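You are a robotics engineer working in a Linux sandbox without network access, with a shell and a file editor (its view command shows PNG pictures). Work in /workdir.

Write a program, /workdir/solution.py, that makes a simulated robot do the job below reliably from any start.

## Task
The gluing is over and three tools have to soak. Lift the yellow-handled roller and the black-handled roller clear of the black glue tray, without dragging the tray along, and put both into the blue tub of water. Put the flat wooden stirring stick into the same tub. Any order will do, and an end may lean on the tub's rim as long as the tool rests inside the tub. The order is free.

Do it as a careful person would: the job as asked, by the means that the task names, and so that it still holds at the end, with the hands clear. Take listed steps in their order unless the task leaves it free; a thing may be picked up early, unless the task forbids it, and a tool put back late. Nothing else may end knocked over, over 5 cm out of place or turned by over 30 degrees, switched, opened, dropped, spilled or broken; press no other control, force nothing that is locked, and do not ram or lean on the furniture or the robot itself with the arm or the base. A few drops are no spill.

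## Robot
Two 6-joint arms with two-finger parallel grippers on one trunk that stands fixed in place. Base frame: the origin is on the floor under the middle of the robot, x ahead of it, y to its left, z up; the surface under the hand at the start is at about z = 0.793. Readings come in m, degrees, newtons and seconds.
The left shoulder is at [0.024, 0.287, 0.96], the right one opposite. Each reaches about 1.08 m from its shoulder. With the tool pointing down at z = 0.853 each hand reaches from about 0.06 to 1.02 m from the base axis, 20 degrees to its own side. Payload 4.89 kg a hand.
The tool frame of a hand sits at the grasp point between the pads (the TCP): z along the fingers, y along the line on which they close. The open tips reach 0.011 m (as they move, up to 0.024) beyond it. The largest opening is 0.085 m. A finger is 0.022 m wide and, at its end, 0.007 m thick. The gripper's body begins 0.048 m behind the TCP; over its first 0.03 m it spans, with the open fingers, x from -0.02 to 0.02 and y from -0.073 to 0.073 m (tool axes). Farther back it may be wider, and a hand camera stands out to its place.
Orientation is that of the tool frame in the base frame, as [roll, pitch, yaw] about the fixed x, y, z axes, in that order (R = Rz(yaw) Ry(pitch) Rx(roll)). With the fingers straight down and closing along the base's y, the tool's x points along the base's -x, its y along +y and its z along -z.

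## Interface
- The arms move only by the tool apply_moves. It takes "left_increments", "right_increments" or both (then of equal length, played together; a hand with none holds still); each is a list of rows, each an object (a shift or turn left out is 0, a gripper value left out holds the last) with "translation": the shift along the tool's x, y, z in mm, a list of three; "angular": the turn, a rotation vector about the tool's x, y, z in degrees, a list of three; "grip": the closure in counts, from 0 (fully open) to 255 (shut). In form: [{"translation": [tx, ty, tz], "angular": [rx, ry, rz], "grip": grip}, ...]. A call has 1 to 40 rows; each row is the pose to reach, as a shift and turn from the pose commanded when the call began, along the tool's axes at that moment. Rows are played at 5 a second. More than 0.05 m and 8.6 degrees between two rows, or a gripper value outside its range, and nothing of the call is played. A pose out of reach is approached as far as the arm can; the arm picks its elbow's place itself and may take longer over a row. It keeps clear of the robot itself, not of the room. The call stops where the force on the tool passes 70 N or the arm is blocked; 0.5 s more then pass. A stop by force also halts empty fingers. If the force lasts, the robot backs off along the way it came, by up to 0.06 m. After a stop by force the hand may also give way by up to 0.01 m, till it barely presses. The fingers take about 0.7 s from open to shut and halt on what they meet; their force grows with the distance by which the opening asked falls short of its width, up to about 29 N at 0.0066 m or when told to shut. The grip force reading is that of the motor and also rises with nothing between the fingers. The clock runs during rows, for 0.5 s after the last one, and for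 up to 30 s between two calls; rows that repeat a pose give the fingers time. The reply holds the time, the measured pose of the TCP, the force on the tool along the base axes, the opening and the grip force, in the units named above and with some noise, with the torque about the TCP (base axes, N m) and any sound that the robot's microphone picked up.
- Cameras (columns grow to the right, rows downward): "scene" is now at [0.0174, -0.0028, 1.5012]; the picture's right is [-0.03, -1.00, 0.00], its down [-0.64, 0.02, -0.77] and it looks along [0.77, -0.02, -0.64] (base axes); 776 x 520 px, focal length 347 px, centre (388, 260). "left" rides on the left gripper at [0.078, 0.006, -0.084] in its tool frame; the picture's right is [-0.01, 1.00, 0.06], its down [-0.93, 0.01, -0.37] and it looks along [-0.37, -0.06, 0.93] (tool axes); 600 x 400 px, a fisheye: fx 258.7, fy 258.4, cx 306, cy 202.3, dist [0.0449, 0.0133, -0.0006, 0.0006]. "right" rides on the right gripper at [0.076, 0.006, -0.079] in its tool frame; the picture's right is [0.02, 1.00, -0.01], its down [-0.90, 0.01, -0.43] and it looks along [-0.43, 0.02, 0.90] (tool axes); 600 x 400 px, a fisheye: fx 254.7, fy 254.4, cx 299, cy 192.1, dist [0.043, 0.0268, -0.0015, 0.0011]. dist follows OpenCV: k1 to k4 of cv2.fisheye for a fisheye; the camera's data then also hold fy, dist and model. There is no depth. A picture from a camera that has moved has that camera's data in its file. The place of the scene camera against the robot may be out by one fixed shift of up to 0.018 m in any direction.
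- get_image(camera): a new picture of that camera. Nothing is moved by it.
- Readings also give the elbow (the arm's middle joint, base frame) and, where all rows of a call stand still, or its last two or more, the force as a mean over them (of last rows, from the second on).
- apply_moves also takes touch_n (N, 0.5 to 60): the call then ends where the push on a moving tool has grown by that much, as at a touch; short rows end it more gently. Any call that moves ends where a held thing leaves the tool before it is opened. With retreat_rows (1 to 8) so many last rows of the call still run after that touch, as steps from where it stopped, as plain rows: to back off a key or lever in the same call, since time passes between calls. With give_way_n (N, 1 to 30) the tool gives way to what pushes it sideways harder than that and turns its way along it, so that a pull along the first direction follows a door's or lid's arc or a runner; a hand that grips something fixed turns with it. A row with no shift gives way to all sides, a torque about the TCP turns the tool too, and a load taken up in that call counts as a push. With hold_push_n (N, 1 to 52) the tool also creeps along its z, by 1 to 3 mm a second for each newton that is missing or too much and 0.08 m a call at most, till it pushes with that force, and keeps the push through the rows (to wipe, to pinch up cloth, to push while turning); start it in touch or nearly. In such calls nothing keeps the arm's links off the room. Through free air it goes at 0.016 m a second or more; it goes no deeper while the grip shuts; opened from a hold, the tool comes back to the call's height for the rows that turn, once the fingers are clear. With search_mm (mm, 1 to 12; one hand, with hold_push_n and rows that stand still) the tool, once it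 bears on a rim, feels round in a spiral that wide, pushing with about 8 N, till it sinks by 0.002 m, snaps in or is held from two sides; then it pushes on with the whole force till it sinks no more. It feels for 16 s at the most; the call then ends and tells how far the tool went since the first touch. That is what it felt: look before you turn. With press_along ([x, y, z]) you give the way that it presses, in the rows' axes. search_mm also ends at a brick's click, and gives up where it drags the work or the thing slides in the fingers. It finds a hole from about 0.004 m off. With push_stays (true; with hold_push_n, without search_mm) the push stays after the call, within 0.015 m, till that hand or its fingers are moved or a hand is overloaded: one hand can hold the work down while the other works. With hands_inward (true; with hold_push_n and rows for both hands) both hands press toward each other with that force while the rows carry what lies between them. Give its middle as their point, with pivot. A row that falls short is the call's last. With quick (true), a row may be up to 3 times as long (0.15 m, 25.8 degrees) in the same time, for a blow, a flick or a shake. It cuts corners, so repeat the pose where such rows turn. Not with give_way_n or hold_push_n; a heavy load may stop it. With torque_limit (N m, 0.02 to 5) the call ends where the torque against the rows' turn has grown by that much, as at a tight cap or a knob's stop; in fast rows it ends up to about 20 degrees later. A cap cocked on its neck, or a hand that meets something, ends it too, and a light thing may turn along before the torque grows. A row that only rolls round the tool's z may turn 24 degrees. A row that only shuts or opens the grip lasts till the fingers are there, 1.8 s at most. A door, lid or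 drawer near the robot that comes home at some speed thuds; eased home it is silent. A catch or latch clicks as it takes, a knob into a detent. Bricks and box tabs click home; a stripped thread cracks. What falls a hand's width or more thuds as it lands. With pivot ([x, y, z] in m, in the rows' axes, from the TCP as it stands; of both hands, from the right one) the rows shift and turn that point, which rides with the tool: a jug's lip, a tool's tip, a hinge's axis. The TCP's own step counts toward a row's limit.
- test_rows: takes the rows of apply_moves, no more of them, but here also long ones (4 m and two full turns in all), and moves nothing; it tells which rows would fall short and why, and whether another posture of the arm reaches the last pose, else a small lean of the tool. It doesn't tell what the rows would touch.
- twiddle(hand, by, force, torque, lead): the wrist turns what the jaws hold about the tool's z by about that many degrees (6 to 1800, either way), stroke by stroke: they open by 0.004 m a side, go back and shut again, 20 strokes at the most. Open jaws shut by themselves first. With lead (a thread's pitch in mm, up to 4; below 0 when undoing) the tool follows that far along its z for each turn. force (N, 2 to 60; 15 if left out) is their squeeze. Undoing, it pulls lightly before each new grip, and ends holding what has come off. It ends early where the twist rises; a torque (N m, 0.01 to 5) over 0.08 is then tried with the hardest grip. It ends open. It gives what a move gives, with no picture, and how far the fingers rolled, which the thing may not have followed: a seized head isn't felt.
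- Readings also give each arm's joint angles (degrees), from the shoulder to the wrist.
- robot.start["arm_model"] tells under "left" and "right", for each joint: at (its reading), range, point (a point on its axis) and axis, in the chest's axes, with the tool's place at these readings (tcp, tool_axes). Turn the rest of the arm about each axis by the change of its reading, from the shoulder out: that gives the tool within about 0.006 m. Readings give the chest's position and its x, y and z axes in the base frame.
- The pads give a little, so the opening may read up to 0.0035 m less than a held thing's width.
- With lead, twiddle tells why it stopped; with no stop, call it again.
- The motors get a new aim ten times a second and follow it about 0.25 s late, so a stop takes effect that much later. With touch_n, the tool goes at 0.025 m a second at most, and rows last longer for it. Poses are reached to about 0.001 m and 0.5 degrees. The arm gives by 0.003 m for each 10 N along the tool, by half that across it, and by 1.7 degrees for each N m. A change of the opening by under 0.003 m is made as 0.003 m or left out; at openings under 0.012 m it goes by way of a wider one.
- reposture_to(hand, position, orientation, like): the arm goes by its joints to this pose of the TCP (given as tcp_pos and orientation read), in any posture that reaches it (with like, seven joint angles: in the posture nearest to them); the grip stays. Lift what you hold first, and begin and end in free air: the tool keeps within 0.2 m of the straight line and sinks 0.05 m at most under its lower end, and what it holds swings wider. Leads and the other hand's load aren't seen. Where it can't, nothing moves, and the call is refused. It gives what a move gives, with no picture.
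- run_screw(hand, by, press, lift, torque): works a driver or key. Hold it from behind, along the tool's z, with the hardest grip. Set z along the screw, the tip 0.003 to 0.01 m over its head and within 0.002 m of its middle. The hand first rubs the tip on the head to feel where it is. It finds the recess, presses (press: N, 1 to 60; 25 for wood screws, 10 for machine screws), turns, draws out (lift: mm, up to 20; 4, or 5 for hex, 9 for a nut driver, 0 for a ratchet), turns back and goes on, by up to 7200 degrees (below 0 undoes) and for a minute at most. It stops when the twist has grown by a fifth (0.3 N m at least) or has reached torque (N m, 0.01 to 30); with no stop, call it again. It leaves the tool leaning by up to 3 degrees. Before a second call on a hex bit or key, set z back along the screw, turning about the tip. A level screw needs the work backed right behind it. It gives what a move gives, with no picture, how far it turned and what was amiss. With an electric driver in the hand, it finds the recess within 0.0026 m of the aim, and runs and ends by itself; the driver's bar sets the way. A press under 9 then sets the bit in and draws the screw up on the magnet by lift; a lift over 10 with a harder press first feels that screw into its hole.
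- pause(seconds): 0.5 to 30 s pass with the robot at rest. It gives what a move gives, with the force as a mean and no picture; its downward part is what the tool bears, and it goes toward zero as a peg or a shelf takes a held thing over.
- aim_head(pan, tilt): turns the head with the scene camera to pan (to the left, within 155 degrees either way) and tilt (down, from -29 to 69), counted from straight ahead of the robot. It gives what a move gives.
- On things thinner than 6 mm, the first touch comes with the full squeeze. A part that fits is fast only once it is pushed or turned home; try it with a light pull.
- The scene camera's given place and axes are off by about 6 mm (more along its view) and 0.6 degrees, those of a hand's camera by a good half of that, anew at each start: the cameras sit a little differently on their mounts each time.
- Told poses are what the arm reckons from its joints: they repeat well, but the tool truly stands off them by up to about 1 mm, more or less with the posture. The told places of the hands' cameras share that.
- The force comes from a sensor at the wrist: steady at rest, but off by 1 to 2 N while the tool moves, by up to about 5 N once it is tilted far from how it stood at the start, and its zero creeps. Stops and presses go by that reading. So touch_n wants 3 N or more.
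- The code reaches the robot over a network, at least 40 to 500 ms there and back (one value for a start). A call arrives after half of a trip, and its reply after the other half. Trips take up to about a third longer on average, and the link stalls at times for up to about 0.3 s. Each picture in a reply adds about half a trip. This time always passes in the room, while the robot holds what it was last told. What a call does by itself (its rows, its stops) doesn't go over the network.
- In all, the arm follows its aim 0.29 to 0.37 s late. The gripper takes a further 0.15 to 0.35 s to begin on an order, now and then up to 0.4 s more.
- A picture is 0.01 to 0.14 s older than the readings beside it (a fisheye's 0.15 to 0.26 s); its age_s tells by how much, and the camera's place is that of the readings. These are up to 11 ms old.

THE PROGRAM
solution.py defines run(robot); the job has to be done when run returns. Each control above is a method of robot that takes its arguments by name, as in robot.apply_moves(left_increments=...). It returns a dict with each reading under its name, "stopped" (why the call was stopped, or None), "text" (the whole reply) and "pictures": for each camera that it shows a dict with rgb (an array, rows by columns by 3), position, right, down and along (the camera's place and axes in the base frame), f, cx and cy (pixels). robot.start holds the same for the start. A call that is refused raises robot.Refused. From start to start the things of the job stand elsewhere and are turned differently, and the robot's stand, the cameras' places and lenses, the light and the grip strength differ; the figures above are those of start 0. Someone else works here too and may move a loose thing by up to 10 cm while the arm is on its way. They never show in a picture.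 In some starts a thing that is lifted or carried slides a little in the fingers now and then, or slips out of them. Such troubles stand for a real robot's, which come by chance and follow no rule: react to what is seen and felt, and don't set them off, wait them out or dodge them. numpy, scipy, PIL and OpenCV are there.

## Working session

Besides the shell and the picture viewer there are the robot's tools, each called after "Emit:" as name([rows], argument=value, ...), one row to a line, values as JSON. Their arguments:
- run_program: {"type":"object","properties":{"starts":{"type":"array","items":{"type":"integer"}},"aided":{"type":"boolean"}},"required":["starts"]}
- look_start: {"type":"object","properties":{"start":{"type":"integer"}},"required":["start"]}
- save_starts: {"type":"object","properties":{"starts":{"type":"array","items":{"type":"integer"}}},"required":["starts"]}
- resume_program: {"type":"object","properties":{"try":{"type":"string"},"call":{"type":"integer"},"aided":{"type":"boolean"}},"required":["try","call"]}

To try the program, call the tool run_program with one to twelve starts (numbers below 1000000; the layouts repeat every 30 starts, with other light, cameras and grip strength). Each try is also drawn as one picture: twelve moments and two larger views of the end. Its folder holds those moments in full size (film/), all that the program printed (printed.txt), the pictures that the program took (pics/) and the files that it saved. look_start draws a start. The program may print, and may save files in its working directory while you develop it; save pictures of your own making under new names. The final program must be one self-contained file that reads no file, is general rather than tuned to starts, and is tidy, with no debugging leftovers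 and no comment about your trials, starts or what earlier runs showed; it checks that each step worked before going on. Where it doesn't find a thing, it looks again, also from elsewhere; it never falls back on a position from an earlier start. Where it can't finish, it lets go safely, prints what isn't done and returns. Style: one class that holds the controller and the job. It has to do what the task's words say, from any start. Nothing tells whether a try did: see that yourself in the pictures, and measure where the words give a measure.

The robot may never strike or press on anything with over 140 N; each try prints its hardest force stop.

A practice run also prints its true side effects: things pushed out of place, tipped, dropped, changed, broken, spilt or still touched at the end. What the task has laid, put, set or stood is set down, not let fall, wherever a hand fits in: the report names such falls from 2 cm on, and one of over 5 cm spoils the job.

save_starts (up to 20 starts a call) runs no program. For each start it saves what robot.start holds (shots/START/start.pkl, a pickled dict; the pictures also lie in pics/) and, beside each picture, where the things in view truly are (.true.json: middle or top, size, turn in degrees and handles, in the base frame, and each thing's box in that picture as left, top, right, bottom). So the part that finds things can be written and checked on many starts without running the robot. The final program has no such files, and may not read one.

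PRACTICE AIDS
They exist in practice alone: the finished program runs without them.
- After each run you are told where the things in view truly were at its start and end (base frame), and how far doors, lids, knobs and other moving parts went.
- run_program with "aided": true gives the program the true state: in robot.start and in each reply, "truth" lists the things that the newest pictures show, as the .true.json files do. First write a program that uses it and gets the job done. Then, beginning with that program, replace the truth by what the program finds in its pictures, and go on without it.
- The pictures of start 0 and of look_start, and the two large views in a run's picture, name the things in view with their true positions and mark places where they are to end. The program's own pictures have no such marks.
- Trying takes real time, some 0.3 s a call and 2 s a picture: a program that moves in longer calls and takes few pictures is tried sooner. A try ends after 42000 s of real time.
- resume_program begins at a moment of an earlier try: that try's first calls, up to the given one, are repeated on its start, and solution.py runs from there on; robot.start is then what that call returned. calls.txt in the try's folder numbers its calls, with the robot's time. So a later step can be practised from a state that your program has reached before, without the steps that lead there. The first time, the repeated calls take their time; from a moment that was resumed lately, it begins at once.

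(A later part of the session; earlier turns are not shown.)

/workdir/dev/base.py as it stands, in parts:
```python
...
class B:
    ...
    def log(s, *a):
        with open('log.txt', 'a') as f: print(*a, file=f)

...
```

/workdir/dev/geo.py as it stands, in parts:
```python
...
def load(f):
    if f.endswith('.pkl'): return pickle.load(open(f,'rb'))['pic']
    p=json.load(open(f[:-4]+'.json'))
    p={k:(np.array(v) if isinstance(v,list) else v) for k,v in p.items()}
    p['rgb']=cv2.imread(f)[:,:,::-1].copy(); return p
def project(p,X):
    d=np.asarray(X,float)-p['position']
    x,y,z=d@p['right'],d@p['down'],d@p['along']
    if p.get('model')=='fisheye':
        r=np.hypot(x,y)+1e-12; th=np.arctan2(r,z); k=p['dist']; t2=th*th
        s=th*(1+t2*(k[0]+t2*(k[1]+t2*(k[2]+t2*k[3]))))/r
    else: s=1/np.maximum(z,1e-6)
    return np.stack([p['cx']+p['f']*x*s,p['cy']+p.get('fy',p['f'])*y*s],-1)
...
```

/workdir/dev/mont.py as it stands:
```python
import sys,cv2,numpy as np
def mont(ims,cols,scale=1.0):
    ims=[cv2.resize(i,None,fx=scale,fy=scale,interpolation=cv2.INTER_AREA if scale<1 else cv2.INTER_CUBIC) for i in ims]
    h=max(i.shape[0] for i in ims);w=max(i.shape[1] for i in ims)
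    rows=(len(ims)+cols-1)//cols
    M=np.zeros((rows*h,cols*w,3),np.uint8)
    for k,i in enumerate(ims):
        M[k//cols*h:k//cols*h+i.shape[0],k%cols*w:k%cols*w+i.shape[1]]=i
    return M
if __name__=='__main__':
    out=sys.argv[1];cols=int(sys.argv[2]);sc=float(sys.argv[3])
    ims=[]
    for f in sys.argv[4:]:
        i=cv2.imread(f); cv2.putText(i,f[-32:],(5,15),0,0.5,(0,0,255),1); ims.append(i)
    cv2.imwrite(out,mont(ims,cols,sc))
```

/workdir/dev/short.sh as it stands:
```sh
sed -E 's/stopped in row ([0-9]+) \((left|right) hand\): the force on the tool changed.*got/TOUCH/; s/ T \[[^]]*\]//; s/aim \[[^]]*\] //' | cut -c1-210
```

View /workdir/dev/m1.png

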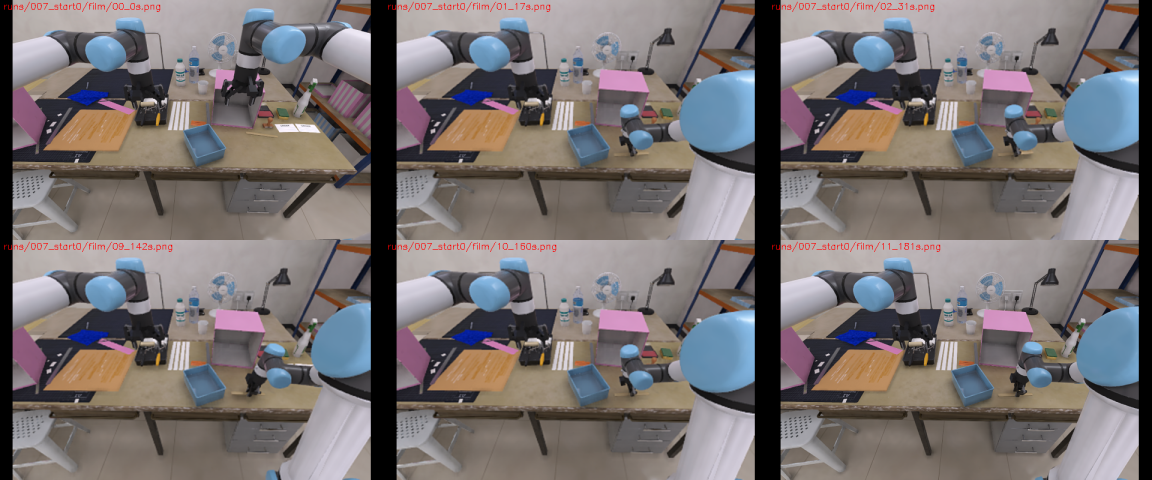

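```bash
cd /workdir && python3 -c "
import pickle,glob
for f in sorted(glob.glob('runs/004_start0/v_*.pkl'))[1:9]+sorted(glob.glob('runs/007_start0/v_*.pkl'))[:2]:
    t=pickle.load(open(f,'rb'))['truth'].get('plain gift box'); print(f[5:], t and (t['centre'],t['yaw']))
"; for s in 4 7; do echo == $s; grep -A16 -m1 "^left aim.*w 0.017.*stopped" runs/004_start$s/log.txt | bash dev/short.sh | grep -v "free stirr" | sed -E 's/roller \[[^]]*\] \[[^]]*\]//' | cut -c1-120; done; grep -B6 -A5 "0.9956" runs/004_start7/log.txt | bash dev/short.sh | cut -c1-150
```

```text
004_start0/v_01_right_survey.pkl ([0.912, -0.316, 0.929], -100.0)
004_start0/v_02_left_park.pkl ([0.912, -0.316, 0.929], -100.0)
004_start0/v_03_scene_survey.pkl ([0.912, -0.316, 0.929], -100.0)
004_start0/v_04_right_stick140.pkl ([0.912, -0.316, 0.929], -100.0)
004_start0/v_05_right_stick45.pkl ([0.912, -0.316, 0.929], -100.0)
004_start0/v_06_right_stickheld.pkl ([0.912, -0.316, 0.929], -100.0)
004_start0/v_07_right_sticktub.pkl ([0.912, -0.316, 0.929], -100.0)
004_start0/v_08_right_stickafter.pkl ([0.912, -0.316, 0.929], -100.0)
007_start0/v_00_right_seated.pkl ([0.912, -0.316, 0.929], -100.0)
007_start0/v_01_right_seated.pkl ([0.912, -0.316, 0.929], -100.0)
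== 4
left at [0.5174, -0.0872, 0.9104] [-179.9, -16.9, 113.7] F [1.7, 0.3, 0.3] w 0.0173 37.4 TOUCH t 63.0
   CHANGE free black glue  [0.539, -0.166, 0.873] -156.0 16
left grip 105 at [0.5173, -0.0862, 0.9103] F [1.3, -0.1, -0.1] w 0.0499 0.1 None t 64.7
left at [0.5285, -0.1127, 1.0061] [-179.9, -16.9, 113.7] F [1.1, -0.3, -0.4] w 0.0499 0.1 None t 66.1
left at [0.5464, -0.2045, 1.0508] [180.0, -0.1, 147.5] F [0.5, 0.7, 0.5] w 0.0851 0.1 None t 67.9
left at [0.5763, -0.2035, 1.0499] [-180.0, 0.1, 179.6] F [0.8, 0.0, 0.6] w 0.0851 0.1 None t 69.7
left at [0.8152, 0.2763, 1.024] [-179.7, -10.0, -175.9] F [1.1, 0.3, 0.8] w 0.0851 0.0 None t 73.7
left at [0.8175, 0.1768, 1.0051] [179.8, -9.9, -175.8] F [0.8, 0.3, 0.9] w 0.0851 0.0 None t 76.2
left at [0.7472, 0.2095, 0.9144] [-179.9, 0.0, -176.2] F [1.1, 1.0, 0.7] w 0.055 0.0 None t 78.8
left at [0.7474, 0.2112, 0.8629] [-179.9, 0.0, -176.2] F [0.6, 0.4, 0.9] w 0.055 0.0 None t 82.2
   CHANGE free yellow glue  [0.827, 0.205, 0.853] -86.0 2
left grip 255 at [0.7475, 0.2112, 0.863] F [0.7, 0.7, 1.3] w 0.0173 37.7 None t 83.8
   CHANGE held yellow glue  [0.826, 0.206, 0.868] -86.0 6
left at [0.7476, 0.2113, 0.8831] [179.6, -0.1, -175.7] F [0.4, 0.1, -0.4] w 0.0173 37.6 None t 85.6
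== 7
left at [0.543, 0.1292, 0.9124] [179.8, -16.8, 90.7] F [-0.4, -0.2, 0.0] w 0.0173 54.8 TOUCH t 59.4
   CHANGE free black glue  [0.522, 0.048, 0.878] -180.0 17
left grip 105 at [0.5429, 0.1299, 0.9124] F [-0.1, -0.6, -0.8] w 0.0496 0.1 None t 60.9
left at [0.5429, 0.1006, 1.008] [179.7, -17.3, 90.6] F [0.1, 0.0, -1.3] w 0.0496 0.0 None t 62.2
left at [0.524, 0.0108, 1.0577] [-179.9, 0.1, 135.9] F [0.4, 0.4, -0.3] w 0.0852 0.1 None t 64.2
left at [0.5533, 0.0112, 1.0565] [-179.8, 0.0, 179.8] F [0.2, 0.2, -0.2] w 0.0852 0.1 None t 66.1
left at [0.7906, 0.3149, 1.0319] [180.0, -10.0, 174.2] F [-0.4, 0.0, -0.4] w 0.0852 0.1 None t 69.0
left at [0.79, 0.2138, 1.0117] [179.7, -10.0, 174.2] F [-0.3, 1.0, -0.2] w 0.0852 0.0 None t 70.6
left at [0.7209, 0.2621, 0.9227] [-179.8, -0.1, 173.8] F [0.5, 0.2, 0.3] w 0.0552 0.0 None t 72.3
left at [0.6016, 0.0771, 0.9951] [-179.9, 0.2, -137.6] F [0.0, 0.3, -0.5] w 0.0173 54.8 None t 82.9
   CHANGE free stirring stick [0.519 0.032 0.838] [0.519 0.035 0.84 ] [0.519, 0.035, 0.84] -44.0 4
   CHANGE free black glue roller [0.522 0.048 0.878] [0.484 0.048 0.876] [0.484, 0.048, 0.876] -167.0 20
   CHANGE held yellow glue roller [-0.08  -0.011  0.017] [-0.08  -0.011  0.02 ] [0.493, -0.037, 0.955] 1.0 21
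left at [0.4829, -0.1082, 0.9968] [-179.9, -16.5, -89.1] F [0.8, 0.1, 0.4] w 0.0175 55.0 None t 85.2
   CHANGE free stirring stick [0.519 0.035 0.84 ] [0.524 0.034 0.842] [0.524, 0.034, 0.842] -42.0 1
left at [0.4833, -0.1081, 0.9956] [-179.8, -16.2, -89.2] F [0.9, 0.2, 1.2] w 0.0175 54.5 TOUCH t 87.0
   CHANGE free stirring stick [0.524 0.034 0.842] [0.521 0.026 0.841] [0.521, 0.026, 0.841] -43.0 1
   CHANGE free black glue roller [0.484 0.048 0.876] [0.485 0.05  0.878] [0.485, 0.05, 0.878] -166.0 18
   CHANGE free yellow glue roller [ 0.493 -0.037  0.955] [ 0.51  -0.019  0.863] [0.51, -0.019, 0.863] -64.0 65
left grip 105 at [0.4833, -0.1079, 0.9952] F [0.3, 0.5, 0.2] w 0.0499 0.0 None t 88.5
   CHANGE free stirring stick [0.521 0.026 0.841] [0.525 0.029 0.84 ] [0.525, 0.029, 0.84] -39.0 1
```

```bash
cd /workdir/dev && python3 -c "
import pickle,glob
for f in sorted(glob.glob('../runs/004_start0/v_*.pkl'))[8:]:
    t=pickle.load(open(f,'rb'))['truth'].get('plain gift box'); print(f[21:-4], t['yaw'],end='; ')
print()
from geo import *
def hv(a): return np.array([np.cos(np.radians(a)), np.sin(np.radians(a)), 0.0])
from collections import defaultdict
D=defaultdict(list)
def col(p,X):
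    m=project(p,np.array(X)).round().astype(int); ok=(m[:,0]>=0)&(m[:,0]<p['rgb'].shape[1])&(m[:,1]>=0)&(m[:,1]<p['rgb'].shape[0])
    if not ok.any(): return None
    return np.median(p['rgb'][m[ok,1],m[ok,0]],0)
def opp(c):
    l=np.log(c+12.); return np.array([l.mean(),l[0]-l[1],(l[0]+l[1])/2-l[2]])
for d in sorted(glob.glob('../runs/004_*')):
  for f in glob.glob(d+'/v_*survey.pkl'):
    v=pickle.load(open(f,'rb')); p=v['pic']; T=v['truth']; cam=f.split('_')[-2]
    z0=T['rinsing tub']['foot_top_z'][0]
    b=opp(col(p,[(x,y,z0) for x in np.arange(.48,.68,.01) for y in np.arange(-.45,.4,.01)])); D['bench(abs)'].append(b)
    def add(n,X):
        c=col(p,X)
        if c is not None: D[n+' '+cam[0]].append(opp(c)-b)
    if cam!='right':
      for n in ('yellow','black'):
        o=T[n+' glue roller']; a=o['yaw']+90; m=np.array(o['centre'])+hv(a+90)*.0105-hv(a)*.0635
        add(n,[m+hv(a)*u for u in np.linspace(-.04,.04,9)]); add(n+'nap',[m+hv(a)*.183+hv(a+90)*u-[0,0,.004] for u in np.linspace(-.015,.015,9)])
      if 'cardboard glue board' in T: add('card',np.array(T['cardboard glue board']['centre'])+np.random.randn(50,3)*[.05,.05,0])
      if 'glue tray' in T: add('tray',np.array(T['glue tray']['centre'])+[-.11,0,.015]+np.random.randn(50,3)*[.02,.03,0])
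      if 'paper strip' in T: add('paper',[np.array(T['paper strip']['centre'])-[.1,0,0]])
    if cam!='left':
      o=T['stirring stick']; X=np.array([o['centre']+hv(o['yaw'])*u for u in np.linspace(-.07,.07,15)]); add('stick',X)
      D['stick-local '+cam[0]].append(opp(col(p,X))-opp(col(p,np.r_[X+hv(o['yaw']+90)*.025,X-hv(o['yaw']+90)*.025])))
      if 'orange squeegee' in T: add('squeegee',[T['orange squeegee']['centre']])
    add('tub',np.array(T['rinsing tub']['centre'])+np.random.randn(50,3)*[.03,.03,0]+[0,0,.04])
    add('floor',[(0.3,y,z0) for y in np.arange(-.4,.4,.02)])
for k in sorted(D):
    a=np.array(D[k]); print('%-14s'%k,' '.join('[%5.2f %5.2f %5.2f]'%(a[:,i].min(),np.median(a[:,i]),a[:,i].max()) for i in range(3)))
ims=[]
for s,t in [(5,'left_survey'),(5,'left_yelB'),(5,'left_yeltub'),(4,'left_yelafter'),(6,'right_survey'),(0,'right_stick140'),(7,'left_yelpre'),(10,'left_blaB'),(2,'right_survey')]:
    ims.append(load(glob.glob(f'../runs/004_start{s}/v_*{t}.pkl')[0])['rgb'][:,:,::-1])
cv2.imwrite('m1.png',mont(ims,3))
"
```

```text
08_right_stickafter -100.0; 09_left_blaA -100.0; 10_left_blaB -100.0; 11_left_blapre -100.0; 12_left_blaheld -100.0; 13_scene_blaheld -100.0; 14_left_blatub -100.0; 15_right_blatub -100.0; 16_scene_blatub -100.0; 17_left_blaafter -100.0; 18_left_yelA -100.0; 19_left_yelB -100.0; 20_left_yelpre -100.0; 21_left_yelheld -100.0; 22_scene_yelheld -100.0; 23_left_yeltub -93.0; 24_right_yeltub -93.0; 25_scene_yeltub -93.0; 26_left_yelafter -93.0; 27_scene_end -93.0; 
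bench(abs)     [ 4.73  5.02  5.13] [-0.16  0.12  0.21] [ 0.06  0.30  0.42]
black l        [-0.90 -0.71 -0.55] [-0.12 -0.07  0.19] [-0.35 -0.26 -0.04]
black s        [-1.45 -0.99 -0.54] [-0.12 -0.09  0.00] [-0.33 -0.26 -0.20]
blacknap l     [-0.87  0.25  0.50] [-0.08 -0.04  0.23] [-0.20 -0.02  0.25]
blacknap s     [-0.10  0.17  0.44] [-0.08 -0.05 -0.01] [-0.09 -0.00  0.07]
card l         [-0.12 -0.03  0.07] [ 0.13  0.14  0.16] [ 0.21  0.29  0.46]
card s         [-0.18 -0.06  0.03] [ 0.04  0.09  0.19] [ 0.18  0.25  0.49]
floor l        [-2.63 -2.53 -2.20] [-0.17 -0.11  0.02] [-0.32 -0.30 -0.29]
floor r        [-2.56 -2.17  0.10] [-0.24 -0.09 -0.02] [-0.36 -0.24 -0.12]
floor s        [-0.52 -0.34 -0.18] [-0.07 -0.05  0.04] [-0.20 -0.15 -0.10]
paper l        [ 0.18  0.43  0.60] [-0.14 -0.07  0.16] [-0.30 -0.23 -0.02]
paper s        [ 0.05  0.39  0.50] [-0.13 -0.08 -0.04] [-0.30 -0.21 -0.03]
squeegee r     [-0.38 -0.14  0.01] [ 0.33  0.38  0.49] [ 0.47  0.71  1.10]
squeegee s     [-0.30 -0.15 -0.06] [ 0.01  0.38  0.49] [ 0.09  0.78  1.16]
stick r        [ 0.03  0.15  0.38] [-0.01  0.02  0.05] [ 0.01  0.08  0.23]
stick s        [-0.30  0.07  0.36] [-0.01  0.02  0.05] [ 0.04  0.10  0.22]
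stick-local r  [ 0.04  0.11  0.28] [-0.01  0.01  0.05] [ 0.00  0.04  0.13]
stick-local s  [-0.30  0.12  0.35] [-0.02  0.00  0.04] [-0.04  0.01  0.19]
tray l         [-0.67 -0.49 -0.16] [-0.15 -0.09  0.16] [-0.38 -0.30 -0.10]
tray s         [-1.10 -0.96 -0.88] [-0.10 -0.08 -0.05] [-0.30 -0.26 -0.20]
tub l          [-0.28 -0.14 -0.04] [-0.46 -0.32 -0.19] [-0.60 -0.55 -0.39]
tub r          [-0.35 -0.19 -0.15] [-0.45 -0.38 -0.28] [-0.67 -0.59 -0.45]
tub s          [-0.36 -0.19  0.21] [-0.47 -0.33 -0.21] [-0.67 -0.53 -0.43]
yellow l       [-0.17 -0.09  0.04] [ 0.02  0.09  0.45] [ 0.63  1.07  1.69]
yellow s       [-1.12 -0.17  0.01] [ 0.02  0.08  0.18] [ 0.23  1.09  1.86]
yellownap l    [ 0.26  0.36  0.56] [-0.12 -0.07  0.17] [-0.24 -0.22  0.03]
yellownap s    [-0.01  0.28  0.52] [-0.10 -0.08 -0.06] [-0.24 -0.21 -0.15]
```

View /workdir/dev/m1.png

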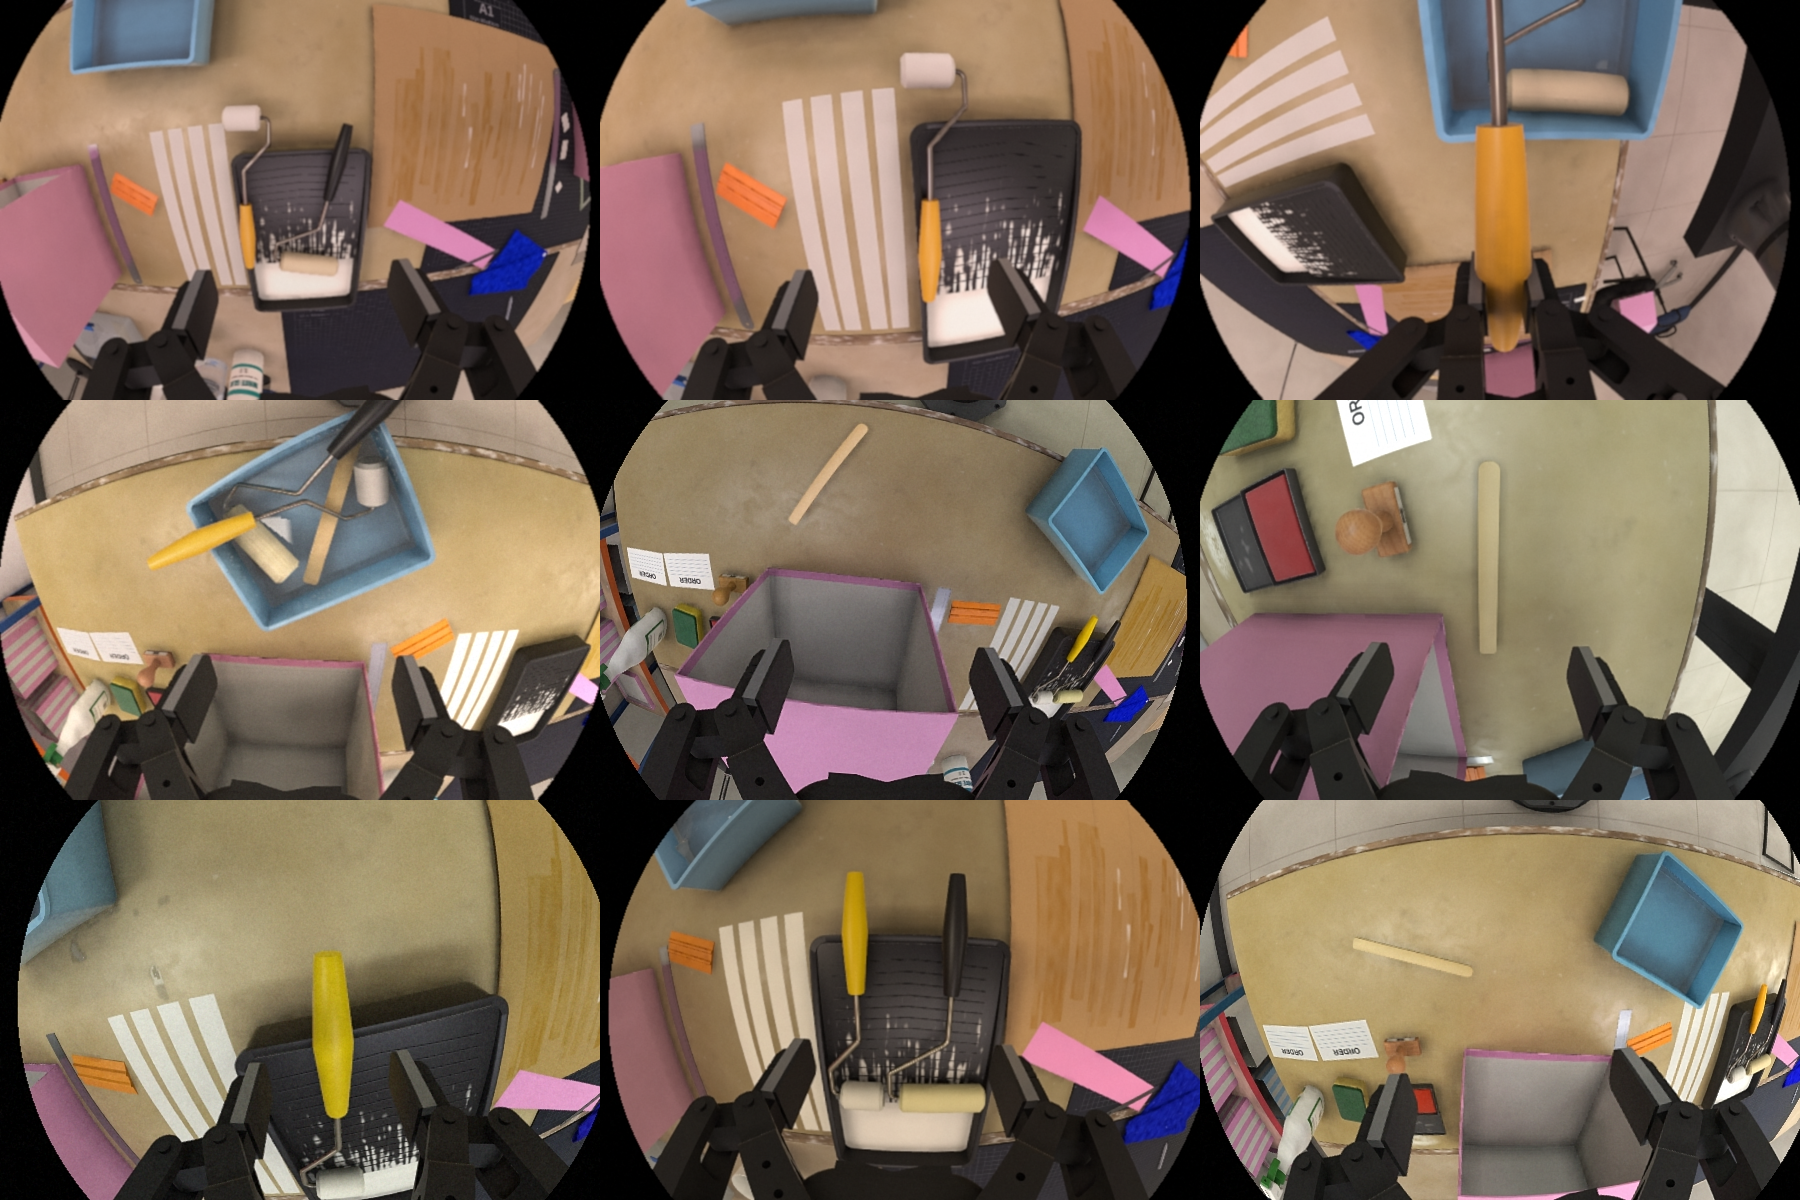

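```bash
cd /workdir && ls dev runs && ls runs/004_start5/*.pkl | xargs -n1 basename | tr '\n' ' ' && cd dev && python3 -c "
from geo import *
from scipy.spatial.transform import Rotation as Rot
# finger geometry overlay
ims=[]
for s in (1,2,6,12):
  for h in ('right',):
    d=pickle.load(open(f'../shots/{s}/start.pkl','rb')); p=d['pictures'][h]
    P=np.array(d[h+'_tcp_pos']); R=Rot.from_euler('xyz',d[h+'_orientation'],degrees=True).as_matrix()
    print(s,h,np.round(R.T@(p['position']-P),4),np.round(R.T@p['along'],3),p['f'])
    im=cv2.resize(p['rgb'][:,:,::-1],None,fx=4,fy=4,interpolation=cv2.INTER_CUBIC)
    im=(255*(im/255.)**.6).astype(np.uint8)
    for sg in (1,-1):
      for y in (.0426,.0496):
        X=np.array([(.011,sg*y,.011),(-.011,sg*y,.011),(-.011,sg*y,-.0265),(.011,sg*y,-.0265)])
        m=project(p,X@R.T+P); cv2.polylines(im,[((m+.5)*4-.5).round().astype(np.int32)],True,(0,255,0),1)
    ims.append(im[880:1600,360:2040])
cv2.imwrite('m1.png',mont(ims,1,0.6))
"
```

```text
dev:
base.py
geo.py
m1.png
m2.png
mont.py
short.sh

runs:
002_start3
003_start3
004_start0
004_start1
004_start10
004_start2
004_start4
004_start5
004_start6
004_start7
004_start8
004_start9
005_start5
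005_start8
005_start9
006_start1
006_start5
006_start8
007_start0
007_start1
v_00_left_survey.pkl v_01_right_survey.pkl v_02_left_park.pkl v_03_scene_survey.pkl v_04_right_stick140.pkl v_05_right_stick45.pkl v_06_right_stickheld.pkl v_07_right_sticktub.pkl v_08_right_stickafter.pkl v_09_scene_lost.pkl v_10_right_stick140.pkl v_11_right_stick45.pkl v_12_right_stickheld.pkl v_13_right_stickafter.pkl v_14_scene_lost.pkl v_15_right_stick140.pkl v_16_right_stick45.pkl v_17_right_stickheld.pkl v_18_right_stickafter.pkl v_19_scene_lost.pkl v_20_left_blaA.pkl v_21_left_blaB.pkl v_22_left_blapre.pkl v_23_left_blaheld.pkl v_24_scene_blaheld.pkl v_25_left_blatub.pkl v_26_right_blatub.pkl v_27_scene_blatub.pkl v_28_left_blaafter.pkl v_29_left_yelA.pkl v_30_left_yelB.pkl v_31_left_yelpre.pkl v_32_left_yelheld.pkl v_33_scene_yelheld.pkl v_34_left_yeltub.pkl v_35_right_yeltub.pkl v_36_scene_yeltub.pkl v_37_left_yelafter.pkl v_38_scene_end.pkl 1 right [ 0.0771  0.001  -0.0836] [-0.414  0.058  0.909] 271.4
2 right [ 0.0795 -0.0062 -0.0827] [-0.411  0.056  0.91 ] 294.2
6 right [ 0.0769 -0.002  -0.0798] [-0.49   0.042  0.871] 262.2
12 right [ 0.0817 -0.0027 -0.0803] [-0.429 -0.009  0.903] 278.3
```

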